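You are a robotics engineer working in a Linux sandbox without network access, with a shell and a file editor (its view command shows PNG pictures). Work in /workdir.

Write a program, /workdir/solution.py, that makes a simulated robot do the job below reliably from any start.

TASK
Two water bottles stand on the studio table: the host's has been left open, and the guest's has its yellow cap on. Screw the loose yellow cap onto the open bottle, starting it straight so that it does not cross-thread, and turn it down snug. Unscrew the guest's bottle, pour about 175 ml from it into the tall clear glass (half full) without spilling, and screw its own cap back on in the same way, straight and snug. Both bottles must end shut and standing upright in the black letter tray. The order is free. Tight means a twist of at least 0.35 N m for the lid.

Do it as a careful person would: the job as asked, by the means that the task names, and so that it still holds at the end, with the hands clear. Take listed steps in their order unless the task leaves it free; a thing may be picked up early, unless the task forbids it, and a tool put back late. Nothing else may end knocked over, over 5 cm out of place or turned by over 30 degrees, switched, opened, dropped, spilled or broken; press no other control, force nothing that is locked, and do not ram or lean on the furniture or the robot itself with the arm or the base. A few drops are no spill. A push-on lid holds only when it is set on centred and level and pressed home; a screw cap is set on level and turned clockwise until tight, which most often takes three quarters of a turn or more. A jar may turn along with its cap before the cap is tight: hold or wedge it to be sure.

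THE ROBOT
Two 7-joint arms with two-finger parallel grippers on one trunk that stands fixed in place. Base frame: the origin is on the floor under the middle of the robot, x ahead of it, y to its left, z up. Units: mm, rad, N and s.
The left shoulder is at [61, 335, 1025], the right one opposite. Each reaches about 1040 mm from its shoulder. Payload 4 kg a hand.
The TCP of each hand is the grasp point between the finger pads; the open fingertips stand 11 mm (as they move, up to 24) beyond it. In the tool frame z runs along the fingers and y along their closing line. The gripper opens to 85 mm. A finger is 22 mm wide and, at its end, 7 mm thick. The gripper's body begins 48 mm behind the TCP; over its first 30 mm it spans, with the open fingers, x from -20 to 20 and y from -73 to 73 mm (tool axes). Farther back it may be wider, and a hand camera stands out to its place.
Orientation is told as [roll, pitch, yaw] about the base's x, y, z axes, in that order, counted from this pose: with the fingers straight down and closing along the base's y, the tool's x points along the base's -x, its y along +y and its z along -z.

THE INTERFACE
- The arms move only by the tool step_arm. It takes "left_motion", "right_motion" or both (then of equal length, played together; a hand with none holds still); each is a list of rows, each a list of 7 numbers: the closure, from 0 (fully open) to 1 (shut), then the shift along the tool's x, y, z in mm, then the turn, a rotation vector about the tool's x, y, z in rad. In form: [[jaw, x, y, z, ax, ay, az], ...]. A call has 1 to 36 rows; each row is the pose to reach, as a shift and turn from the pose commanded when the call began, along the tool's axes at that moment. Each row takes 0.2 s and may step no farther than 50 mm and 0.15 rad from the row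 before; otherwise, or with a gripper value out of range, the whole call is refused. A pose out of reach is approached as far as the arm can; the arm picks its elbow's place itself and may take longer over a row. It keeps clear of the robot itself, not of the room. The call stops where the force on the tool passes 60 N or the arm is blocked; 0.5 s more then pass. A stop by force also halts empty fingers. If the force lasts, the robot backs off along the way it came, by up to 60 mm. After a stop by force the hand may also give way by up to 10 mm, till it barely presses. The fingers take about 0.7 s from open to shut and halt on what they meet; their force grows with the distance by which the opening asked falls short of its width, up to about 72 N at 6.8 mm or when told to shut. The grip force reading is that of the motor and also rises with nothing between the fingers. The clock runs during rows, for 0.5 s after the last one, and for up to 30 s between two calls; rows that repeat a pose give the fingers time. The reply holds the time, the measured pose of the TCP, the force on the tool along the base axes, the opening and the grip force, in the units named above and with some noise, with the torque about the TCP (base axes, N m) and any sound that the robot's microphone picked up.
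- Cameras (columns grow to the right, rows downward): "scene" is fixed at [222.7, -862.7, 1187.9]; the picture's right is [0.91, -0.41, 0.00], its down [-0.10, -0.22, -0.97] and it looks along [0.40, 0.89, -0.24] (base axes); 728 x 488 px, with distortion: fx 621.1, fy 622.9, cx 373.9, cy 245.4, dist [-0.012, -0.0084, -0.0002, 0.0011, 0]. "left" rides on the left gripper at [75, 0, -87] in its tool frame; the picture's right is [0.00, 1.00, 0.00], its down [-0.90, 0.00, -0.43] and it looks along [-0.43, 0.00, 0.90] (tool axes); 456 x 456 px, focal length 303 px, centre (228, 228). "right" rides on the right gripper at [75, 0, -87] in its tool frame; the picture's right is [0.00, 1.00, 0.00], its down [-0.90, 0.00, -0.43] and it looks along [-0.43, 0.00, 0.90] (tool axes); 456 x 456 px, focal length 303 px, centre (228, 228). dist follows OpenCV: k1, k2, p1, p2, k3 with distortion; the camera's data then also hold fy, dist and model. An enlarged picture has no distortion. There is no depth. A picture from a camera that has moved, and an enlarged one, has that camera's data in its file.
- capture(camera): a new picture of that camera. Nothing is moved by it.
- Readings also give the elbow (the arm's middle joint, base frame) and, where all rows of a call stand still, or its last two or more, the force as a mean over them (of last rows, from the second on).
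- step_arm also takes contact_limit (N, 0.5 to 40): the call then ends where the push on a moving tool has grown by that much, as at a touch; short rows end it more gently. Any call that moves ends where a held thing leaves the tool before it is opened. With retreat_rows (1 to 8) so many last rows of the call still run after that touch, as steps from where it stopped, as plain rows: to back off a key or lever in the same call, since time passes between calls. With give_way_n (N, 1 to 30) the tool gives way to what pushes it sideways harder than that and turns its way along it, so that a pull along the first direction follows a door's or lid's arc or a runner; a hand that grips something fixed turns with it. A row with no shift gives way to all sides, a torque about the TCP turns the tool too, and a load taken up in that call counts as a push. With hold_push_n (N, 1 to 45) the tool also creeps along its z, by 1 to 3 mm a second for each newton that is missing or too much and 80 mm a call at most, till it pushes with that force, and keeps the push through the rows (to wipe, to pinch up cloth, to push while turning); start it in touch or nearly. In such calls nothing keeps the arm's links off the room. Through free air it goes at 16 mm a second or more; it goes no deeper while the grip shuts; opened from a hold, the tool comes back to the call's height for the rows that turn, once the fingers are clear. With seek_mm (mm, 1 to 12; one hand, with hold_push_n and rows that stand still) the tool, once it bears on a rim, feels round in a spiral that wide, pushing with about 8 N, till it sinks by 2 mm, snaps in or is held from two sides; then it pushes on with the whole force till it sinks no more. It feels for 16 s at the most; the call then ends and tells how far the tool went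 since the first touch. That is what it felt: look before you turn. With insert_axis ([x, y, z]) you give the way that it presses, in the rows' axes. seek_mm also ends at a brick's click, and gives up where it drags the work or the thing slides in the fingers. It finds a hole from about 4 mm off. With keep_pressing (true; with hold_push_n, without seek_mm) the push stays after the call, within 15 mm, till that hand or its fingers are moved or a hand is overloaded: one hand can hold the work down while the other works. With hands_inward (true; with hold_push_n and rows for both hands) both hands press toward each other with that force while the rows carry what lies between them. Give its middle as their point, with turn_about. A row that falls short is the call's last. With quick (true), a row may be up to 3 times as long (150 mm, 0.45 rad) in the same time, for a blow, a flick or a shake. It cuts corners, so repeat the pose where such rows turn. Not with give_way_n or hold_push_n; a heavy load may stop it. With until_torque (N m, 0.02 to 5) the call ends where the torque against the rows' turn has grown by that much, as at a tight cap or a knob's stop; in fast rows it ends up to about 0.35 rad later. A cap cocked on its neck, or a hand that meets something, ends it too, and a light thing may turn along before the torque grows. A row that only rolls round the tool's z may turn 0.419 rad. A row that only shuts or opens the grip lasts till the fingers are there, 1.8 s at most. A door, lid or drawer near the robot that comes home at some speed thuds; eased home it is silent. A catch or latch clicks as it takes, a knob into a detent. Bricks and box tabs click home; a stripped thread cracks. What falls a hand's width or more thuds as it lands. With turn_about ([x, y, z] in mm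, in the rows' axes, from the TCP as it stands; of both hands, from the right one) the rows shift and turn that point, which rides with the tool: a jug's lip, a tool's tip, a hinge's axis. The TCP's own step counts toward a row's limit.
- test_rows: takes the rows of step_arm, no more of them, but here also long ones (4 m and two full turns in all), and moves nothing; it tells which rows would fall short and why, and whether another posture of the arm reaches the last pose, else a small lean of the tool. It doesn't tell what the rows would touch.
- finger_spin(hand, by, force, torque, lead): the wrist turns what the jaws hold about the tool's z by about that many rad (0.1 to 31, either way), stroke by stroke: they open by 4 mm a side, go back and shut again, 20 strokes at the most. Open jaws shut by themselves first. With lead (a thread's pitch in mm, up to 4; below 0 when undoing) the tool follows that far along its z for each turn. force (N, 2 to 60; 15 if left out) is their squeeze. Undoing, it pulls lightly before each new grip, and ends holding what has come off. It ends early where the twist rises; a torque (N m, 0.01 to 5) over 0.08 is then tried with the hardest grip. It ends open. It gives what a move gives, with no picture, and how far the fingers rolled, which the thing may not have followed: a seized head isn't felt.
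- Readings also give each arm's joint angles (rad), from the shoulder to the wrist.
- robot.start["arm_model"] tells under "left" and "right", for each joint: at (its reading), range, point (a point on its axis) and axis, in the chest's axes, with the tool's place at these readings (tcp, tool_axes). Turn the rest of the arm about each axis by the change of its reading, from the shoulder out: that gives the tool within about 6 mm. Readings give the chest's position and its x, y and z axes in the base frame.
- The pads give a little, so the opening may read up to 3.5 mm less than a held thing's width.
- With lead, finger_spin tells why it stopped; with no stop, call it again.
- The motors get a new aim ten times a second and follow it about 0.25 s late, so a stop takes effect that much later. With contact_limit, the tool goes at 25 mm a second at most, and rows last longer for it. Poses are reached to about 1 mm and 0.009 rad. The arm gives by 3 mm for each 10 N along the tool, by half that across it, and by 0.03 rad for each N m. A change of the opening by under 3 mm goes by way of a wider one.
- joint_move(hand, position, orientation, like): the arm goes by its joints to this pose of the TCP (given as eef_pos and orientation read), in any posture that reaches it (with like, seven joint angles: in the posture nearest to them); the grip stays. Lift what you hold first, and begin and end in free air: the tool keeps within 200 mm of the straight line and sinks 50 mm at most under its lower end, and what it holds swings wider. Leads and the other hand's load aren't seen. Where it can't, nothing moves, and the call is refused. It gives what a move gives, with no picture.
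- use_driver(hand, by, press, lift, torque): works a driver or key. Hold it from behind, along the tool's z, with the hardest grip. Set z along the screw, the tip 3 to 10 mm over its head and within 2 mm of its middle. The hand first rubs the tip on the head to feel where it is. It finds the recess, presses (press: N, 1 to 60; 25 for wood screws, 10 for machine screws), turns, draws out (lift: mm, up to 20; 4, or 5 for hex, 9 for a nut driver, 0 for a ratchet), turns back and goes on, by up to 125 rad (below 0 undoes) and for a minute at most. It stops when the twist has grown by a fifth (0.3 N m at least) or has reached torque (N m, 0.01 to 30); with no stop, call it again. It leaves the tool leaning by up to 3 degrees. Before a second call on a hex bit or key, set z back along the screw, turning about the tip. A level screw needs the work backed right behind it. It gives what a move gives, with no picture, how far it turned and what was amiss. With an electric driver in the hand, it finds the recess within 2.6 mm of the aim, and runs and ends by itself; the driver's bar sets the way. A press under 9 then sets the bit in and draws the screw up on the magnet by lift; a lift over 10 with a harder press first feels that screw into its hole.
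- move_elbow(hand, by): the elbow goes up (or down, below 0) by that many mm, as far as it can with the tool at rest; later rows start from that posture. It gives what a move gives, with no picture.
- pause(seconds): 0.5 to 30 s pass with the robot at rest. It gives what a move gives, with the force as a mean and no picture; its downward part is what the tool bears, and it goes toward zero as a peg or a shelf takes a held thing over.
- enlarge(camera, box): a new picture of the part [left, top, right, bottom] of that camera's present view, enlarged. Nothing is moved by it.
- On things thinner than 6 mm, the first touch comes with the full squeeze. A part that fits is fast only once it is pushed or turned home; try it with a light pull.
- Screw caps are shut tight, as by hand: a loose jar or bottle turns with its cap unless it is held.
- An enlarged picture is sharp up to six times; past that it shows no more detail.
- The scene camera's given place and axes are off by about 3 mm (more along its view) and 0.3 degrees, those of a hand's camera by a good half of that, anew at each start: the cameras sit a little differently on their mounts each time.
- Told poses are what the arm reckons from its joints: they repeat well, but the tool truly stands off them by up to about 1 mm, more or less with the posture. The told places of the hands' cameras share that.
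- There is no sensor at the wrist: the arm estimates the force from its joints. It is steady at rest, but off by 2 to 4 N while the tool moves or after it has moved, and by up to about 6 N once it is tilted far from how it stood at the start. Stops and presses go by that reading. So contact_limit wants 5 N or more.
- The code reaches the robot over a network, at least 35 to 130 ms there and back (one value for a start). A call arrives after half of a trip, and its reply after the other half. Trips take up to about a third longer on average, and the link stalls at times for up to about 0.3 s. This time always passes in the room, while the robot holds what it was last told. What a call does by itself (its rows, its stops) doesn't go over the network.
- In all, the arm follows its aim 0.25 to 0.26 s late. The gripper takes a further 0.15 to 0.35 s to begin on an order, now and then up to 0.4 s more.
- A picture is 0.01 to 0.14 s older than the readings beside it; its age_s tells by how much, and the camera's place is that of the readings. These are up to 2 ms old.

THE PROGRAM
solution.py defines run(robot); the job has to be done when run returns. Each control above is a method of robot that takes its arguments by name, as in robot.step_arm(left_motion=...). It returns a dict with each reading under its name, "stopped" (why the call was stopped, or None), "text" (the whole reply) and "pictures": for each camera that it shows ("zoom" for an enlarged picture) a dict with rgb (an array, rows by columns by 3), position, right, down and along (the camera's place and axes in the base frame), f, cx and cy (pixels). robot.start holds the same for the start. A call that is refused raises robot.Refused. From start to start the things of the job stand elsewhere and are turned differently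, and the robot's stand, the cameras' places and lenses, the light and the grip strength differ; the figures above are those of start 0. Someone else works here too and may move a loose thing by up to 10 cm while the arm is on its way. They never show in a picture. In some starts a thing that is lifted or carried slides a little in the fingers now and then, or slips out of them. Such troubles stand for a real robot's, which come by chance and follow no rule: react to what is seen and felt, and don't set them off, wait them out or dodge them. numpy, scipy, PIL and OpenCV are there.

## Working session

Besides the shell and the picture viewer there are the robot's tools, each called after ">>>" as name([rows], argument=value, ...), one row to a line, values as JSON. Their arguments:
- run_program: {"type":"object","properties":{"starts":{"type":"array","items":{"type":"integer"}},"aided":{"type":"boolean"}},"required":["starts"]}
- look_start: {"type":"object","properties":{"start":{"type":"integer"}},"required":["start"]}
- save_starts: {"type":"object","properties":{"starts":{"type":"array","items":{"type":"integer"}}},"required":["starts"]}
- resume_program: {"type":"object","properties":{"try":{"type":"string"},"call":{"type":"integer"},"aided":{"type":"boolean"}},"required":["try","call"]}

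Start 0 reads:
time: 0.0
left_eef_pos: [446.5, 110.8, 1110.7]
left_orientation: [0.0, 0.0, 0.0]
left_ft_force: [0.0, 0.0, 0.0]
left_moment: [0.0, 0.0, 0.0]
left_grip_width: 85.2
left_grip_force: 0.0
left_joint angles: [0.229, 0.347, -0.435, 1.258, 0.145, 1.566, 2.501]
left_elbow: [199.1, 303.9, 1421.1]
right_eef_pos: [337.3, -166.7, 1194.8]
right_orientation: [0.0, 0.0, 0.0]
right_ft_force: [0.0, 0.0, 0.0]
right_moment: [0.0, 0.0, 0.0]
right_grip_width: 85.2
right_grip_force: 0.1
right_joint angles: [0.513, 0.031, -0.016, 1.351, 0.0, 1.759, 2.613]
right_elbow: [74.0, -327.8, 1445.1]
chest position: [-0.0, 0.0, 1024.7]
chest axes: [[1.0, -0.0002, 0.0], [0.0002, 1.0, 0.0], [0.0, 0.0, 1.0]]
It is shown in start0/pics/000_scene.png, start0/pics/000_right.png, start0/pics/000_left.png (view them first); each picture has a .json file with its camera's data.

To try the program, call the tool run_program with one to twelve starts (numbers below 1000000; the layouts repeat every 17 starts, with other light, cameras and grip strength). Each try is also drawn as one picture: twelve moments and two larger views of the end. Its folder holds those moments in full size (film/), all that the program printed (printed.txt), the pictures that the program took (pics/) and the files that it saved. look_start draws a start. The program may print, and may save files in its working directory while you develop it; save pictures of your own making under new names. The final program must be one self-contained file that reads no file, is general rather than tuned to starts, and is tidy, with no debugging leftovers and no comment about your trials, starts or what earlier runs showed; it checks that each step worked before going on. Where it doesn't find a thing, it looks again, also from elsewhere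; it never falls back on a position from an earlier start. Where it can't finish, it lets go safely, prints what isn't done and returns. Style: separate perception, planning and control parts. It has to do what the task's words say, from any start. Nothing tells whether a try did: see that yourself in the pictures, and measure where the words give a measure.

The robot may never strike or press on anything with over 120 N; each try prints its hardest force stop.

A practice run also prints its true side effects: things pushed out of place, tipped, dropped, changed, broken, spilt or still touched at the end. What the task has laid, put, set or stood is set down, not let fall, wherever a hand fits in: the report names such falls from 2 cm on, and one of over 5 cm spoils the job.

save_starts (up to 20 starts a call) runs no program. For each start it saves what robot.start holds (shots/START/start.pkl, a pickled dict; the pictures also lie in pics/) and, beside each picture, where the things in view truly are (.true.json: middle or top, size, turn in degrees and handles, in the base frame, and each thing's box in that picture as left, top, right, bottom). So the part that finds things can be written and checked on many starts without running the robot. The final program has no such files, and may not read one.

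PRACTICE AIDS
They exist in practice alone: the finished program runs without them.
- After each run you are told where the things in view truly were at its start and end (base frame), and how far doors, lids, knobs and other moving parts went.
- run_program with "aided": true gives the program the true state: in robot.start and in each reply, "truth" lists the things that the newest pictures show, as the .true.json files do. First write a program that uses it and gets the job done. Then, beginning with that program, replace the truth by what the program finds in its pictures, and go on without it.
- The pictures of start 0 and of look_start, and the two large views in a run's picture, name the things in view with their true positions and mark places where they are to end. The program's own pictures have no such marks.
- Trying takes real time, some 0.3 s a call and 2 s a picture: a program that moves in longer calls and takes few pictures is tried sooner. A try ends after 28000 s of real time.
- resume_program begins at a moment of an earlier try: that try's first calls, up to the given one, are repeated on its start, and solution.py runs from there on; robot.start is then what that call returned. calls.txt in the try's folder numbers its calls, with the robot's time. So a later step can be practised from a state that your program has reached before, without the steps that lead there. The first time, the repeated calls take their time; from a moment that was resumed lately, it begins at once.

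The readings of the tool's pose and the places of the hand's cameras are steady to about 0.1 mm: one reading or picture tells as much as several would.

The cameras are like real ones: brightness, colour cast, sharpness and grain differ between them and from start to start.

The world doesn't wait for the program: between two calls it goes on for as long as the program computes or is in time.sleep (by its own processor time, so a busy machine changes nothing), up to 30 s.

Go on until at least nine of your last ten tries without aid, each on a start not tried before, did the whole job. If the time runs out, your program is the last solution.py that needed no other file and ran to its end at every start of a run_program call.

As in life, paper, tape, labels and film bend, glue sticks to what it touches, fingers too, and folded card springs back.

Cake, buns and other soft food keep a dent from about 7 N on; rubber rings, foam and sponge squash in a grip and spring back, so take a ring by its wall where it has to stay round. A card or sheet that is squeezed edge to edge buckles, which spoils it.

```bash
cd /workdir; ls -laR . | head -50; for f in start0/pics/*.json; do echo $f; cat $f; echo; done; nproc; free -g; python3 -c "import cv2, numpy, scipy; print(cv2.__version__, numpy.__version__, scipy.__version__)"
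```

```text
.:
total 16
drwxr-xr-x  4 agent agent 4096 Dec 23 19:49 .
drwxr-xr-x 22 root  root  4096 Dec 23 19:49 ..
drwxr-xr-x  2 agent agent 4096 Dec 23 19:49 pics
drwxr-xr-x  3 agent agent 4096 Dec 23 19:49 start0

./pics:
total 8
drwxr-xr-x 2 agent agent 4096 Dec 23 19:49 .
drwxr-xr-x 4 agent agent 4096 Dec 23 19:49 ..

./start0:
total 12
drwxr-xr-x 3 agent agent 4096 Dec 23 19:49 .
drwxr-xr-x 4 agent agent 4096 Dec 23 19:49 ..
drwxr-xr-x 2 agent agent 4096 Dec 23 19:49 pics

./start0/pics:
total 1100
drwxr-xr-x 2 agent agent   4096 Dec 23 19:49 .
drwxr-xr-x 3 agent agent   4096 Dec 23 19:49 ..
-rw-r--r-- 1 agent agent    191 Jan  1  1970 000_left.json
-rw-r--r-- 1 agent agent 298093 Jan  1  1970 000_left.png
-rw-r--r-- 1 agent agent    192 Jan  1  1970 000_right.json
-rw-r--r-- 1 agent agent 265927 Jan  1  1970 000_right.png
-rw-r--r-- 1 agent agent    276 Jan  1  1970 000_scene.json
-rw-r--r-- 1 agent agent 540153 Jan  1  1970 000_scene.png
start0/pics/000_left.json
{"position": [371.3, 110.2, 1197.6], "right": [0.0002, 1.0, 0.0017], "down": [0.9033, -0.0009, 0.429], "along": [0.429, 0.0014, -0.9033], "f": 303.0, "cx": 228.0, "cy": 228.0, "age_s": 0.018}
start0/pics/000_right.json
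{"position": [261.9, -168.3, 1282.6], "right": [-0.0003, 1.0, 0.001], "down": [0.9031, -0.0002, 0.4294], "along": [0.4294, 0.001, -0.9031], "f": 303.0, "cx": 228.0, "cy": 228.0, "age_s": 0.04}
start0/pics/000_scene.json
{"position": [222.7, -862.7, 1187.9], "right": [0.9128, -0.4083, 0.0], "down": [-0.0999, -0.2233, -0.9696], "along": [0.3959, 0.8851, -0.2447], "f": 621.1, "cx": 373.9, "cy": 245.4, "fy": 622.9, "dist": [-0.012, -0.0084, -0.0002, 0.0011, 0], "model": "radial", "age_s": 0.046}
2
               total        used        free      shared  buff/cache   available
Mem:               3           0           3           0           0           3
Swap:              0           0           0
4.12.0 2.3.5 1.16.1
```

View /workdir/start0/pics/000_scene.png

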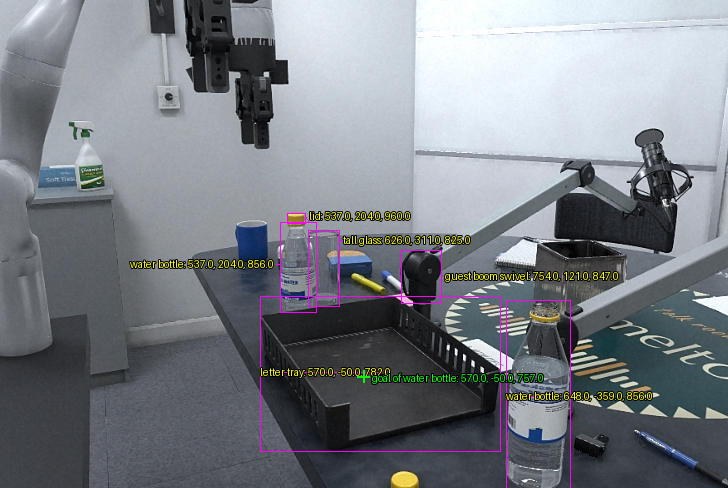

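View /workdir/start0/pics/000_right.png

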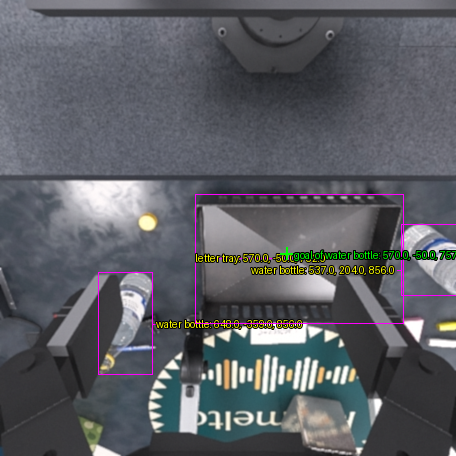

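View /workdir/start0/pics/000_left.png

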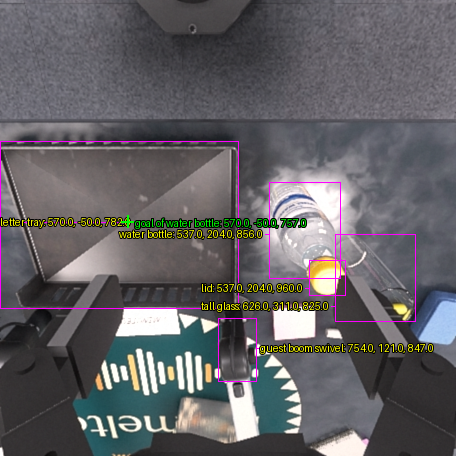

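>>> save_starts(starts=[0,1,2,3,4,5,6,7,8,9,10,11,12,13,14,15,16])

```text
shots/0: start.pkl, pics/000_scene.true.json, pics/000_right.true.json, pics/000_left.true.json
shots/1: start.pkl, pics/000_scene.true.json, pics/000_right.true.json, pics/000_left.true.json
shots/2: start.pkl, pics/000_scene.true.json, pics/000_right.true.json, pics/000_left.true.json
shots/3: start.pkl, pics/000_scene.true.json, pics/000_right.true.json, pics/000_left.true.json
shots/4: start.pkl, pics/000_scene.true.json, pics/000_right.true.json, pics/000_left.true.json
shots/5: start.pkl, pics/000_scene.true.json, pics/000_right.true.json, pics/000_left.true.json
shots/6: start.pkl, pics/000_scene.true.json, pics/000_right.true.json, pics/000_left.true.json
shots/7: start.pkl, pics/000_scene.true.json, pics/000_right.true.json, pics/000_left.true.json
shots/8: start.pkl, pics/000_scene.true.json, pics/000_right.true.json, pics/000_left.true.json
shots/9: start.pkl, pics/000_scene.true.json, pics/000_right.true.json, pics/000_left.true.json
shots/10: start.pkl, pics/000_scene.true.json, pics/000_right.true.json, pics/000_left.true.json
shots/11: start.pkl, pics/000_scene.true.json, pics/000_right.true.json, pics/000_left.true.json
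shots/12: start.pkl, pics/000_scene.true.json, pics/000_right.true.json, pics/000_left.true.json
shots/13: start.pkl, pics/000_scene.true.json, pics/000_right.true.json, pics/000_left.true.json
shots/14: start.pkl, pics/000_scene.true.json, pics/000_right.true.json, pics/000_left.true.json
shots/15: start.pkl, pics/000_scene.true.json, pics/000_right.true.json, pics/000_left.true.json
shots/16: start.pkl, pics/000_scene.true.json, pics/000_right.true.json, pics/000_left.true.json
```

```bash
cd /workdir; ls -la shots/0 shots/0/pics; for f in shots/0/pics/*.true.json; do echo $f; cat $f; echo; done; python3 -c "
import pickle
d=pickle.load(open('shots/0/start.pkl','rb'))
for k,v in d.items():
    if k=='pictures':
        for c,p in v.items(): print(c,{kk:(vv.shape if kk=='rgb' else vv) for kk,vv in p.items()})
    else: print(k,':',v)
"
```

```text
shots/0:
total 2276
drwxr-xr-x  3 agent agent    4096 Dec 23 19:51 .
drwxr-xr-x 19 agent agent    4096 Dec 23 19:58 ..
drwxr-xr-x  2 agent agent    4096 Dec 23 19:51 pics
-rw-r--r--  1 agent agent 2318140 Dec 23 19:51 start.pkl

shots/0/pics:
total 1140
drwxr-xr-x 2 agent agent   4096 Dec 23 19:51 .
drwxr-xr-x 3 agent agent   4096 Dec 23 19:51 ..
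-rw-r--r-- 1 agent agent    191 Jan  1  1970 000_left.json
-rw-r--r-- 1 agent agent 299062 Jan  1  1970 000_left.png
-rw-r--r-- 1 agent agent   1049 Jan  1  1970 000_left.true.json
-rw-r--r-- 1 agent agent    192 Jan  1  1970 000_right.json
-rw-r--r-- 1 agent agent 271265 Jan  1  1970 000_right.png
-rw-r--r-- 1 agent agent    992 Jan  1  1970 000_right.true.json
-rw-r--r-- 1 agent agent    276 Jan  1  1970 000_scene.json
-rw-r--r-- 1 agent agent 554988 Jan  1  1970 000_scene.png
-rw-r--r-- 1 agent agent   1080 Jan  1  1970 000_scene.true.json
shots/0/pics/000_left.true.json
{"time_s": 0.0, "things": [{"name": "water bottle", "centre": [648.0, -359.0, 856.0], "size": [64.0, 64.0, 213.0], "yaw": 138.0, "tilt": 0, "foot_top_z": [750.0, 963.0]}, {"name": "letter tray", "centre": [570.0, -50.0, 782.0], "size": [255.0, 345.0, 65.0], "yaw": 0.0, "tilt": 0, "foot_top_z": [750.0, 815.0], "box": [0, 141, 238, 308]}, {"name": "water bottle", "centre": [537.0, 204.0, 856.0], "size": [64.0, 64.0, 213.0], "yaw": -65.0, "tilt": 0, "foot_top_z": [750.0, 963.0], "box": [269, 182, 340, 278]}, {"name": "tall glass", "centre": [626.0, 311.0, 825.0], "size": [64.0, 62.0, 150.0], "yaw": 60.0, "tilt": 0, "foot_top_z": [750.0, 900.0], "box": [335, 234, 415, 321]}, {"name": "lid", "centre": [537.0, 204.0, 960.0], "size": [32.0, 32.0, 13.0], "yaw": -65.0, "tilt": 0, "foot_top_z": [953.0, 966.0], "box": [309, 260, 345, 295]}, {"name": "guest boom swivel", "centre": [754.0, 121.0, 847.0], "moves": "turns", "axis": [0.0, 0.0, 1.0], "pivot": [755.0, 120.0, 750.0], "now": -0.0, "shut_open": [0.0, 40.0], "box": [218, 318, 256, 381]}]}
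shots/0/pics/000_right.true.json
{"time_s": 0.0, "things": [{"name": "water bottle", "centre": [648.0, -359.0, 856.0], "size": [64.0, 64.0, 213.0], "yaw": 138.0, "tilt": 0, "foot_top_z": [750.0, 963.0], "box": [98, 272, 152, 374]}, {"name": "letter tray", "centre": [570.0, -50.0, 782.0], "size": [255.0, 345.0, 65.0], "yaw": 0.0, "tilt": 0, "foot_top_z": [750.0, 815.0], "box": [195, 194, 403, 323]}, {"name": "water bottle", "centre": [537.0, 204.0, 856.0], "size": [64.0, 64.0, 213.0], "yaw": -65.0, "tilt": 0, "foot_top_z": [750.0, 963.0], "box": [401, 224, 456, 295]}, {"name": "tall glass", "centre": [626.0, 311.0, 825.0], "size": [64.0, 62.0, 150.0], "yaw": 60.0, "tilt": 0, "foot_top_z": [750.0, 900.0]}, {"name": "lid", "centre": [537.0, 204.0, 960.0], "size": [32.0, 32.0, 13.0], "yaw": -65.0, "tilt": 0, "foot_top_z": [953.0, 966.0]}, {"name": "guest boom swivel", "centre": [754.0, 121.0, 847.0], "moves": "turns", "axis": [0.0, 0.0, 1.0], "pivot": [755.0, 120.0, 750.0], "now": -0.0, "shut_open": [0.0, 40.0]}]}
shots/0/pics/000_scene.true.json
{"time_s": 0.0, "things": [{"name": "water bottle", "centre": [648.0, -359.0, 856.0], "size": [64.0, 64.0, 213.0], "yaw": 138.0, "tilt": 0, "foot_top_z": [750.0, 963.0], "box": [506, 300, 570, 492]}, {"name": "letter tray", "centre": [570.0, -50.0, 782.0], "size": [255.0, 345.0, 65.0], "yaw": 0.0, "tilt": 0, "foot_top_z": [750.0, 815.0], "box": [260, 296, 500, 451]}, {"name": "water bottle", "centre": [537.0, 204.0, 856.0], "size": [64.0, 64.0, 213.0], "yaw": -65.0, "tilt": 0, "foot_top_z": [750.0, 963.0], "box": [280, 222, 316, 312]}, {"name": "tall glass", "centre": [626.0, 311.0, 825.0], "size": [64.0, 62.0, 150.0], "yaw": 60.0, "tilt": 0, "foot_top_z": [750.0, 900.0], "box": [308, 230, 339, 306]}, {"name": "lid", "centre": [537.0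, 204.0, 960.0], "size": [32.0, 32.0, 13.0], "yaw": -65.0, "tilt": 0, "foot_top_z": [953.0, 966.0], "box": [287, 213, 305, 223]}, {"name": "guest boom swivel", "centre": [754.0, 121.0, 847.0], "moves": "turns", "axis": [0.0, 0.0, 1.0], "pivot": [755.0, 120.0, 750.0], "now": -0.0, "shut_open": [0.0, 40.0], "box": [401, 250, 441, 303]}]}
stopped : None
text : time: 0.0
left_eef_pos: [446.5, 110.8, 1110.7]
left_orientation: [0.0, 0.0, 0.0]
left_ft_force: [0.0, 0.0, 0.0]
left_moment: [0.0, 0.0, 0.0]
left_grip_width: 85.2
left_grip_force: 0.0
left_joint angles: [0.229, 0.347, -0.435, 1.258, 0.145, 1.566, 2.501]
left_elbow: [199.1, 303.9, 1421.1]
right_eef_pos: [337.3, -166.7, 1194.8]
right_orientation: [0.0, 0.0, 0.0]
right_ft_force: [0.0, 0.0, 0.0]
right_moment: [0.0, 0.0, 0.0]
right_grip_width: 85.2
right_grip_force: 0.1
right_joint angles: [0.513, 0.031, -0.016, 1.351, 0.0, 1.759, 2.613]
right_elbow: [74.0, -327.8, 1445.1]
chest position: [-0.0, 0.0, 1024.7]
chest axes: [[1.0, -0.0002, 0.0], [0.0002, 1.0, 0.0], [0.0, 0.0, 1.0]]
time : 0.0
left_eef_pos : [446.5, 110.8, 1110.7]
left_orientation : [0.0, 0.0, 0.0]
left_ft_force : [0.0, 0.0, 0.0]
left_moment : [0.0, 0.0, 0.0]
left_grip_width : 85.2
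left_grip_force : 0.0
left_joint angles : [0.229, 0.347, -0.435, 1.258, 0.145, 1.566, 2.501]
left_elbow : [199.1, 303.9, 1421.1]
right_eef_pos : [337.3, -166.7, 1194.8]
right_orientation : [0.0, 0.0, 0.0]
right_ft_force : [0.0, 0.0, 0.0]
right_moment : [0.0, 0.0, 0.0]
right_grip_width : 85.2
right_grip_force : 0.1
right_joint angles : [0.513, 0.031, -0.016, 1.351, 0.0, 1.759, 2.613]
right_elbow : [74.0, -327.8, 1445.1]
chest position : [-0.0, 0.0, 1024.7]
chest axes : [[1.0, -0.0002, 0.0], [0.0002, 1.0, 0.0], [0.0, 0.0, 1.0]]
scene {'position': array([ 222.7, -862.7, 1187.9]), 'right': array([ 0.9128, -0.4083,  0.    ]), 'down': array([-0.0999, -0.2233, -0.9696]), 'along': array([ 0.3959,  0.8851, -0.2447]), 'f': 621.1, 'cx': 373.9, 'cy': 245.4, 'fy': 622.9, 'dist': array([-0.012 , -0.0084, -0.0002,  0.0011,  0.    ]), 'model': 'radial', 'age_s': 0.046, 'rgb': (488, 728, 3)}
right {'position': array([ 261.9, -168.3, 1282.6]), 'right': array([-3.e-04,  1.e+00,  1.e-03]), 'down': array([ 9.031e-01, -2.000e-04,  4.294e-01]), 'along': array([ 0.4294,  0.001 , -0.9031]), 'f': 303.0, 'cx': 228.0, 'cy': 228.0, 'age_s': 0.04, 'rgb': (456, 456, 3)}
left {'position': array([ 371.3,  110.2, 1197.6]), 'right': array([2.0e-04, 1.0e+00, 1.7e-03]), 'down': array([ 9.033e-01, -9.000e-04,  4.290e-01]), 'along': array([ 0.429 ,  0.0014, -0.9033]), 'f': 303.0, 'cx': 228.0, 'cy': 228.0, 'age_s': 0.018, 'rgb': (456, 456, 3)}
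arm_model : {'left': {'at': [0.22846, 0.34819, -0.43511, 1.25908, 0.14451, 1.56556, 2.50053], 'range': [[-3.05433, 3.05433], [-2.19911, 2.19911], [-3.05433, 3.05433], [0.03491, 2.53073], [-3.05433, 3.05433], [-2.04204, 2.04204], [-3.05433, 3.05433]], 'point': [[60.0, 330.0, -128.4], [61.2, 335.2, 0.0], [132.6, 325.2, 197.8], [198.7, 303.9, 396.4], [362.0, 174.1, 396.0], [446.7, 110.6, 395.4], [446.5, 110.6, 227.9]], 'axis': [[0.0, 0.0, -1.0], [0.2265, 0.974, 0.0], [0.3323, -0.0773, 0.94], [0.5913, 0.7935, -0.1438], [0.8013, -0.5982, -0.0063], [0.5982, 0.8013, 0.0003], [-0.0006, 0.0008, -1.0]], 'slides': [False, False, False, False, False, False, False], 'tcp': [446.4, 110.7, 85.9], 'tool_axes': [[-1.0, 0.0002, 0.0006], [0.0002, 1.0, 0.0008], [-0.0006, 0.0008, -1.0]]}, 'right': {'at': [0.51243, 0.03159, -0.01641, 1.35036, 0.0007, 1.75964, 2.61293], 'range': [[-3.05433, 3.05433], [-2.19911, 2.19911], [-3.05433, 3.05433], [0.03491, 2.53073], [-3.05433, 3.05433], [-2.04204, 2.04204], [-3.05433, 3.05433]], 'point': [[60.0, -330.0, -128.4], [62.6, -334.7, 0.0], [71.5, -337.0, 210.3], [74.1, -328.2, 420.6], [247.7, -219.5, 459.7], [337.4, -166.8, 479.6], [337.4, -166.7, 312.1]], 'axis': [[0.0, 0.0, 1.0], [-0.4903, 0.8716, 0.0], [-0.0275, -0.0155, -0.9995], [-0.5045, 0.8634, 0.0005], [-0.8481, -0.4954, -0.1878], [-0.5044, 0.8635, -0.0002], [-0.0001, 0.0002, 1.0]], 'slides': [False, False, False, False, False, False, False], 'tcp': [337.4, -166.7, 170.1], 'tool_axes': [[-1.0, 0.0, -0.0001], [0.0, 1.0, -0.0002], [0.0001, -0.0002, -1.0]]}}
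```

```bash
cd /workdir; cat > summ.py <<'E'
import json,pickle,sys
for s in range(17):
    d=pickle.load(open(f'shots/{s}/start.pkl','rb'))
    th={}
    seen=[]
    for c in ['scene','left','right']:
        for t in json.load(open(f'shots/{s}/pics/000_{c}.true.json'))['things']:
            k=(t['name'],tuple(t['centre']))
            th.setdefault(k,[t,[]])
            if 'box' in t: th[k][1].append(c[0])
    print('---',s,d['left_eef_pos'],d['left_orientation'],d['right_eef_pos'],d['right_orientation'],d['chest position'],d['chest axes'][0],d['pictures']['scene']['position'])
    for k,(t,c) in th.items():
        print('    ',k,t.get('size'),t.get('yaw'),t.get('foot_top_z'),t.get('pivot',''),t.get('now',''),c)
E
python3 summ.py
```

```text
--- 0 [446.5, 110.8, 1110.7] [0.0, 0.0, 0.0] [337.3, -166.7, 1194.8] [0.0, 0.0, 0.0] [-0.0, 0.0, 1024.7] [1.0, -0.0002, 0.0] [ 222.7 -862.7 1187.9]
     ('water bottle', (648.0, -359.0, 856.0)) [64.0, 64.0, 213.0] 138.0 [750.0, 963.0]   ['s', 'r']
     ('letter tray', (570.0, -50.0, 782.0)) [255.0, 345.0, 65.0] 0.0 [750.0, 815.0]   ['s', 'l', 'r']
     ('water bottle', (537.0, 204.0, 856.0)) [64.0, 64.0, 213.0] -65.0 [750.0, 963.0]   ['s', 'l', 'r']
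     ('tall glass', (626.0, 311.0, 825.0)) [64.0, 62.0, 150.0] 60.0 [750.0, 900.0]   ['s', 'l']
     ('lid', (537.0, 204.0, 960.0)) [32.0, 32.0, 13.0] -65.0 [953.0, 966.0]   ['s', 'l']
     ('guest boom swivel', (754.0, 121.0, 847.0)) None None None [755.0, 120.0, 750.0] -0.0 ['s', 'l']
--- 1 [429.3, 164.7, 1149.6] [-0.002, -0.002, 0.0] [298.1, -583.9, 1111.0] [0.0, 0.0, 0.0] [-0.2, -0.0, 1024.8] [1.0, 0.0, 0.0] [ 1122.  -1169.1  1465.9]
     ('water bottle', (633.0, -353.0, 856.0)) [64.0, 64.0, 213.0] 132.0 [750.0, 963.0]   ['s', 'r']
     ('letter tray', (570.0, -50.0, 782.0)) [255.0, 345.0, 65.0] 0.0 [750.0, 815.0]   ['s', 'l', 'r']
     ('water bottle', (510.0, 241.0, 856.0)) [64.0, 64.0, 213.0] 0.0 [750.0, 963.0]   ['s', 'l']
     ('tall glass', (585.0, 425.0, 825.0)) [64.0, 62.0, 150.0] 38.0 [750.0, 900.0]   ['s', 'l']
     ('lid', (510.0, 241.0, 960.0)) [32.0, 32.0, 13.0] 0.0 [953.0, 966.0]   ['s', 'l']
     ('guest boom swivel', (754.0, 121.0, 847.0)) None None None [755.0, 120.0, 750.0] -0.0 ['s', 'l']
     ('guest fader', (590.0, -685.0, 788.0)) None None None  60.0 ['r']
--- 2 [353.0, 128.4, 1167.8] [0.0, 0.002, -0.002] [309.7, -574.3, 1168.5] [0.002, 0.002, -0.002] [0.1, -0.1, 1025.0] [1.0, -0.0002, 0.0] [ 256.2  880.6 1301.2]
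     ('water bottle', (580.0, -311.0, 856.0)) [64.0, 64.0, 213.0] 90.0 [750.0, 963.0]   ['s', 'l', 'r']
     ('letter tray', (520.0, 0.0, 782.0)) [255.0, 345.0, 65.0] 0.0 [750.0, 815.0]   ['s', 'l', 'r']
     ('water bottle', (630.0, 230.0, 856.0)) [64.0, 64.0, 213.0] -129.0 [750.0, 963.0]   ['s', 'l']
     ('tall glass', (626.0, 401.0, 825.0)) [64.0, 62.0, 150.0] 6.0 [750.0, 900.0]   ['s', 'l']
     ('lid', (630.0, 230.0, 960.0)) [32.0, 32.0, 13.0] -129.0 [953.0, 966.0]   ['s', 'l']
     ('music fader', (480.0, -735.0, 788.0)) None None None  0.0 ['s', 'r']
     ('guest fader', (540.0, -635.0, 788.0)) None None None  60.0 ['s', 'r']
--- 3 [436.3, 144.9, 1111.3] [-0.002, 0.0, -0.002] [403.9, -218.8, 1141.0] [0.0, -0.002, 0.0] [0.2, 0.1, 1024.9] [1.0, -0.0002, 0.0] [ 906.4 -790.  1298.5]
     ('water bottle', (584.0, -368.0, 856.0)) [64.0, 64.0, 213.0] 15.0 [750.0, 963.0]   ['s', 'r']
     ('letter tray', (570.0, -50.0, 782.0)) [255.0, 345.0, 65.0] 0.0 [750.0, 815.0]   ['s', 'l', 'r']
     ('water bottle', (657.0, 201.0, 856.0)) [64.0, 64.0, 213.0] 175.0 [750.0, 963.0]   ['s', 'l', 'r']
     ('tall glass', (452.0, 237.0, 825.0)) [64.0, 62.0, 150.0] -3.0 [750.0, 900.0]   ['s', 'l']
     ('lid', (657.0, 201.0, 960.0)) [32.0, 32.0, 13.0] 175.0 [953.0, 966.0]   ['s', 'l']
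     ('lid', (500.0, -320.0, 756.0)) [32.0, 32.0, 13.0] -90.0 [750.0, 763.0]   ['s', 'r']
     ('guest boom swivel', (754.0, 121.0, 847.0)) None None None [755.0, 120.0, 750.0] -0.0 ['s', 'l', 'r']
--- 4 [413.5, 201.2, 1146.6] [0.0, 0.0, 0.0] [350.3, -137.1, 1180.4] [0.0, 0.0, -0.002] [-0.0, -0.1, 1024.8] [1.0, -0.0002, 0.0] [ 900.9  903.  1154.7]
     ('water bottle', (603.0, -262.0, 856.0)) [64.0, 64.0, 213.0] 63.0 [750.0, 963.0]   ['s', 'r']
     ('letter tray', (570.0, 0.0, 782.0)) [255.0, 345.0, 65.0] 0.0 [750.0, 815.0]   ['s', 'l', 'r']
     ('water bottle', (536.0, 241.0, 856.0)) [64.0, 64.0, 213.0] 132.0 [750.0, 963.0]   ['s', 'l', 'r']
     ('tall glass', (678.0, 453.0, 825.0)) [64.0, 62.0, 150.0] 158.0 [750.0, 900.0]   ['s', 'l']
     ('lid', (536.0, 241.0, 960.0)) [32.0, 32.0, 13.0] 132.0 [953.0, 966.0]   ['s', 'l']
--- 5 [439.4, 134.8, 1111.2] [0.0, 0.0, 0.002] [312.5, -210.2, 1223.1] [0.0, 0.0, 0.0] [0.1, -0.1, 1024.9] [1.0, 0.0, 0.0] [   3.   757.7 1191.6]
     ('water bottle', (499.0, -348.0, 856.0)) [64.0, 64.0, 213.0] 90.0 [750.0, 963.0]   ['s', 'r']
     ('letter tray', (470.0, -50.0, 782.0)) [255.0, 345.0, 65.0] 0.0 [750.0, 815.0]   ['s', 'l', 'r']
     ('water bottle', (431.0, 191.0, 856.0)) [64.0, 64.0, 213.0] -111.0 [750.0, 963.0]   ['s', 'l', 'r']
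     ('tall glass', (491.0, 319.0, 825.0)) [64.0, 62.0, 150.0] -110.0 [750.0, 900.0]   ['s', 'l']
     ('lid', (431.0, 191.0, 960.0)) [32.0, 32.0, 13.0] -111.0 [953.0, 966.0]   ['s', 'l']
     ('guest boom swivel', (654.0, 121.0, 847.0)) None None None [655.0, 120.0, 750.0] -0.0 ['s', 'l', 'r']
     ('sticky notes', (680.0, 235.0, 755.0)) [76.0, 76.0, 10.0] -84.0 [750.0, 760.0]   ['s', 'l', 'r']
--- 6 [367.9, 76.7, 1159.1] [0.0, 0.0, -0.002] [324.7, -188.6, 1214.3] [0.002, 0.002, 0.005] [-0.1, 0.0, 1024.7] [1.0, -0.0002, 0.0] [  48.4 1042.1 1316.9]
     ('water bottle', (591.0, -337.0, 856.0)) [64.0, 64.0, 213.0] -105.0 [750.0, 963.0]   ['s', 'l', 'r']
     ('letter tray', (520.0, -50.0, 782.0)) [255.0, 345.0, 65.0] 0.0 [750.0, 815.0]   ['s', 'l', 'r']
     ('water bottle', (637.0, 196.0, 856.0)) [64.0, 64.0, 213.0] -14.0 [750.0, 963.0]   ['s', 'l', 'r']
     ('tall glass', (476.0, 216.0, 825.0)) [64.0, 62.0, 150.0] 24.0 [750.0, 900.0]   ['s', 'l', 'r']
     ('lid', (637.0, 196.0, 960.0)) [32.0, 32.0, 13.0] -14.0 [953.0, 966.0]   ['s', 'l']
--- 7 [350.5, 137.3, 1196.0] [0.0, 0.0, 0.0] [438.8, -137.6, 1110.9] [0.0, 0.0, 0.0] [0.0, 0.0, 1024.9] [1.0, -0.0002, 0.0] [ 139.8  822.2 1305.3]
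     ('water bottle', (639.0, -307.0, 856.0)) [64.0, 64.0, 213.0] -177.0 [750.0, 963.0]   ['s', 'l', 'r']
     ('letter tray', (540.0, 50.0, 782.0)) [255.0, 345.0, 65.0] -5.0 [750.0, 815.0]   ['s', 'l', 'r']
     ('water bottle', (660.0, 288.0, 856.0)) [64.0, 64.0, 213.0] 96.0 [750.0, 963.0]   ['s', 'l']
     ('tall glass', (507.0, 399.0, 825.0)) [64.0, 62.0, 150.0] -76.0 [750.0, 900.0]   ['s', 'l']
     ('lid', (500.0, -270.0, 756.0)) [32.0, 32.0, 13.0] -90.0 [750.0, 763.0]   ['s', 'l', 'r']
     ('lid', (660.0, 288.0, 960.0)) [32.0, 32.0, 13.0] 96.0 [953.0, 966.0]   ['s', 'l']
     ('host boom swivel', (764.0, -187.0, 847.0)) None None None [765.0, -188.0, 750.0] -0.0 ['s', 'r']
--- 8 [435.8, 147.1, 1111.4] [0.0, 0.0, 0.0] [319.6, -198.7, 1228.9] [0.0, 0.0, -0.002] [-0.0, 0.0, 1024.7] [1.0, -0.0002, 0.0] [ 793.8  855.6 1309.9]
     ('water bottle', (571.0, -360.0, 856.0)) [64.0, 64.0, 213.0] -159.0 [750.0, 963.0]   ['s', 'r']
     ('letter tray', (520.0, -50.0, 782.0)) [255.0, 345.0, 65.0] 0.0 [750.0, 815.0]   ['s', 'l', 'r']
     ('water bottle', (611.0, 234.0, 856.0)) [64.0, 64.0, 213.0] 161.0 [750.0, 963.0]   ['s', 'l', 'r']
     ('tall glass', (593.0, 439.0, 825.0)) [64.0, 62.0, 150.0] 179.0 [750.0, 900.0]   ['s', 'l']
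     ('lid', (611.0, 234.0, 960.0)) [32.0, 32.0, 13.0] 161.0 [953.0, 966.0]   ['s', 'l']
     ('guest boom swivel', (704.0, 121.0, 847.0)) None None None [705.0, 120.0, 750.0] -0.0 ['s', 'l']
--- 9 [419.2, 188.7, 1149.5] [0.0, 0.0, 0.0] [410.0, -208.4, 1110.9] [0.0, 0.0, -0.002] [0.2, -0.1, 1024.8] [1.0, -0.0002, 0.0] [ 485.8  997.4 1161.2]
     ('water bottle', (601.0, -321.0, 856.0)) [64.0, 64.0, 213.0] -114.0 [750.0, 963.0]   ['s', 'r']
     ('letter tray', (570.0, 0.0, 782.0)) [255.0, 345.0, 65.0] 0.0 [750.0, 815.0]   ['s', 'l', 'r']
     ('water bottle', (573.0, 272.0, 856.0)) [64.0, 64.0, 213.0] 62.0 [750.0, 963.0]   ['s', 'l']
     ('tall glass', (563.0, 483.0, 825.0)) [64.0, 62.0, 150.0] 24.0 [750.0, 900.0]   ['s', 'l']
     ('lid', (573.0, 272.0, 960.0)) [32.0, 32.0, 13.0] 62.0 [953.0, 966.0]   ['s', 'l']
     ('lid', (500.0, -270.0, 756.0)) [32.0, 32.0, 13.0] -90.0 [750.0, 763.0]   ['s', 'r']
     ('host boom swivel', (764.0, -187.0, 847.0)) None None None [765.0, -188.0, 750.0] -0.0 ['s', 'l', 'r']
--- 10 [445.9, 112.3, 1111.0] [0.0, 0.0, 0.0] [405.1, -217.5, 1156.2] [0.002, 0.001, -0.001] [-0.0, 0.0, 1024.8] [1.0, -0.0002, 0.0] [ 389.3  876.8 1292.9]
     ('water bottle', (549.0, -305.0, 856.0)) [64.0, 64.0, 213.0] -131.0 [750.0, 963.0]   ['s', 'r']
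     ('letter tray', (520.0, -50.0, 782.0)) [255.0, 345.0, 65.0] 0.0 [750.0, 815.0]   ['s', 'l', 'r']
     ('water bottle', (516.0, 206.0, 856.0)) [64.0, 64.0, 213.0] -6.0 [750.0, 963.0]   ['s', 'l']
     ('tall glass', (572.0, 373.0, 825.0)) [64.0, 62.0, 150.0] -115.0 [750.0, 900.0]   ['s', 'l']
     ('lid', (516.0, 206.0, 960.0)) [32.0, 32.0, 13.0] -6.0 [953.0, 966.0]   ['s', 'l']
     ('guest boom swivel', (704.0, 121.0, 847.0)) None None None [705.0, 120.0, 750.0] -0.0 ['s', 'l', 'r']
     ('lid', (450.0, -320.0, 756.0)) [32.0, 32.0, 13.0] -90.0 [750.0, 763.0]   ['s', 'r']
     ('host boom swivel', (714.0, -237.0, 847.0)) None None None [715.0, -238.0, 750.0] -0.0 ['s', 'l', 'r']
--- 11 [405.7, 216.3, 1161.7] [0.0, -0.002, 0.0] [440.3, -131.3, 1136.8] [0.0, 0.0, 0.0] [0.1, 0.3, 1024.8] [1.0, -0.0002, 0.0] [1276.7  579.  1237.6]
     ('water bottle', (625.0, -310.0, 856.0)) [64.0, 64.0, 213.0] 73.0 [750.0, 963.0]   ['s', 'r']
     ('letter tray', (570.0, 0.0, 782.0)) [255.0, 345.0, 65.0] 0.0 [750.0, 815.0]   ['s', 'l', 'r']
     ('water bottle', (517.0, 254.0, 856.0)) [64.0, 64.0, 213.0] -165.0 [750.0, 963.0]   ['s', 'l', 'r']
     ('tall glass', (546.0, 535.0, 825.0)) [64.0, 62.0, 150.0] -112.0 [750.0, 900.0]   ['s', 'l']
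     ('lid', (517.0, 254.0, 960.0)) [32.0, 32.0, 13.0] -165.0 [953.0, 966.0]   ['s', 'l']
     ('lid', (500.0, -270.0, 756.0)) [32.0, 32.0, 13.0] -90.0 [750.0, 763.0]   ['s', 'r']
     ('host boom swivel', (764.0, -187.0, 847.0)) None None None [765.0, -188.0, 750.0] -0.0 ['s', 'l', 'r']
--- 12 [342.1, 156.5, 1213.4] [0.002, 0.0, 0.005] [429.3, -163.3, 1110.8] [0.002, 0.002, -0.002] [0.3, 0.0, 1024.8] [1.0, -0.0002, 0.0] [  17.6   17.4 1500. ]
     ('water bottle', (605.0, -293.0, 856.0)) [64.0, 64.0, 213.0] -30.0 [750.0, 963.0]   ['s', 'l', 'r']
     ('letter tray', (520.0, 0.0, 782.0)) [255.0, 345.0, 65.0] 0.0 [750.0, 815.0]   ['s', 'l', 'r']
     ('water bottle', (487.0, 261.0, 856.0)) [64.0, 64.0, 213.0] -134.0 [750.0, 963.0]   ['s', 'l']
     ('tall glass', (517.0, 515.0, 825.0)) [64.0, 62.0, 150.0] -51.0 [750.0, 900.0]   ['s', 'l']
     ('lid', (487.0, 261.0, 960.0)) [32.0, 32.0, 13.0] -134.0 [953.0, 966.0]   ['s', 'l']
     ('lid', (450.0, -270.0, 756.0)) [32.0, 32.0, 13.0] -90.0 [750.0, 763.0]   ['s', 'l', 'r']
     ('host boom swivel', (714.0, -187.0, 847.0)) None None None [715.0, -188.0, 750.0] -0.0 ['s', 'l', 'r']
--- 13 [455.1, 62.6, 1155.3] [-0.002, 0.0, 0.0] [376.6, -264.7, 1150.5] [0.0, -0.002, -0.002] [0.1, -0.0, 1024.7] [1.0, -0.0002, 0.0] [ 794.5 -854.3 1184.9]
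     ('water bottle', (533.0, -377.0, 856.0)) [64.0, 64.0, 213.0] 102.0 [750.0, 963.0]   ['s', 'r']
     ('letter tray', (520.0, -100.0, 782.0)) [255.0, 345.0, 65.0] 0.0 [750.0, 815.0]   ['s', 'l', 'r']
     ('water bottle', (612.0, 142.0, 856.0)) [64.0, 64.0, 213.0] 81.0 [750.0, 963.0]   ['s', 'l', 'r']
     ('tall glass', (474.0, 277.0, 825.0)) [64.0, 62.0, 150.0] 75.0 [750.0, 900.0]   ['s', 'l']
     ('lid', (612.0, 142.0, 960.0)) [32.0, 32.0, 13.0] 81.0 [953.0, 966.0]   ['s', 'l']
     ('guest boom swivel', (704.0, 71.0, 847.0)) None None None [705.0, 70.0, 750.0] -0.0 ['s', 'l', 'r']
     ('lid', (450.0, -370.0, 756.0)) [32.0, 32.0, 13.0] -90.0 [750.0, 763.0]   ['s', 'r']
--- 14 [437.6, 140.9, 1110.9] [0.0, 0.0, 0.0] [321.7, -195.1, 1195.1] [0.0, 0.0, 0.0] [-0.0, -0.0, 1024.8] [1.0, 0.0, 0.0] [  66.3  909.6 1206.6]
     ('water bottle', (597.0, -369.0, 856.0)) [64.0, 64.0, 213.0] -9.0 [750.0, 963.0]   ['s', 'r']
     ('letter tray', (498.0, -112.0, 782.0)) [255.0, 345.0, 65.0] 13.0 [750.0, 815.0]   ['s', 'l', 'r']
     ('water bottle', (506.0, 152.0, 856.0)) [64.0, 64.0, 213.0] -91.0 [750.0, 963.0]   ['s', 'l', 'r']
     ('tall glass', (459.0, 442.0, 825.0)) [64.0, 62.0, 150.0] 129.0 [750.0, 900.0]   ['s', 'l']
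     ('lid', (506.0, 152.0, 960.0)) [32.0, 32.0, 13.0] -91.0 [953.0, 966.0]   ['s', 'l']
     ('guest boom swivel', (704.0, 71.0, 847.0)) None None None [705.0, 70.0, 750.0] -0.0 ['s', 'l']
--- 15 [432.8, 155.4, 1110.6] [0.002, 0.0, -0.002] [429.3, -163.9, 1133.9] [-0.002, -0.001, 0.002] [0.1, 0.1, 1024.9] [1.0, 0.0, 0.0] [  13.8  822.3 1175.9]
     ('water bottle', (637.0, -324.0, 856.0)) [64.0, 64.0, 213.0] -5.0 [750.0, 963.0]   ['s', 'r']
     ('letter tray', (570.0, -50.0, 782.0)) [255.0, 345.0, 65.0] 0.0 [750.0, 815.0]   ['s', 'l', 'r']
     ('water bottle', (562.0, 214.0, 856.0)) [64.0, 64.0, 213.0] -102.0 [750.0, 963.0]   ['s', 'l', 'r']
     ('tall glass', (573.0, 421.0, 825.0)) [64.0, 62.0, 150.0] -126.0 [750.0, 900.0]   ['s', 'l']
     ('lid', (562.0, 214.0, 960.0)) [32.0, 32.0, 13.0] -103.0 [953.0, 966.0]   ['s', 'l']
     ('lid', (500.0, -320.0, 756.0)) [32.0, 32.0, 13.0] -90.0 [750.0, 763.0]   ['r']
     ('guest boom swivel', (754.0, 121.0, 847.0)) None None None [755.0, 120.0, 750.0] -0.0 ['s', 'l']
     ('host boom swivel', (764.0, -237.0, 847.0)) None None None [765.0, -238.0, 750.0] -0.0 ['s', 'l', 'r']
--- 16 [355.3, 124.1, 1192.2] [0.0, 0.0, 0.001] [411.4, -205.7, 1111.4] [0.0, 0.0, -0.002] [0.1, 0.0, 1024.7] [1.0, -0.0002, 0.0] [ 968.   682.  1380.5]
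     ('water bottle', (468.0, -305.0, 856.0)) [64.0, 64.0, 213.0] 91.0 [750.0, 963.0]   ['s', 'l', 'r']
     ('letter tray', (470.0, 0.0, 782.0)) [255.0, 345.0, 65.0] 0.0 [750.0, 815.0]   ['s', 'l', 'r']
     ('water bottle', (534.0, 218.0, 856.0)) [64.0, 64.0, 213.0] -2.0 [750.0, 963.0]   ['s', 'l']
     ('tall glass', (390.0, 465.0, 825.0)) [64.0, 62.0, 150.0] 97.0 [750.0, 900.0]   ['s', 'l']
     ('lid', (534.0, 218.0, 960.0)) [32.0, 32.0, 13.0] -2.0 [953.0, 966.0]   ['s', 'l']
     ('lid', (400.0, -270.0, 756.0)) [32.0, 32.0, 13.0] -90.0 [750.0, 763.0]   ['s', 'l', 'r']
     ('host boom swivel', (664.0, -187.0, 847.0)) None None None [665.0, -188.0, 750.0] -0.0 ['s', 'l', 'r']
     ('binder clip', (660.0, -290.0, 758.0)) [32.0, 53.0, 17.0] -70.0 [750.0, 767.0]   ['s', 'l', 'r']
```

```bash
cd /workdir; python3 -c "
import cv2,numpy as np
for k,rng in enumerate([range(0,6),range(6,12),range(12,17)]):
    ims=[cv2.imread(f'shots/{s}/pics/000_scene.png') for s in rng]
    for s,i in zip(rng,ims): cv2.putText(i,str(s),(10,30),0,1,(0,0,255),2)
    while len(ims)<6: ims.append(ims[0]*0)
    m=np.vstack([np.hstack(ims[i:i+2]) for i in (0,2,4)])
    cv2.imwrite(f'/tmp/m{k}.png',m)
"
```

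```text
(no output)
```

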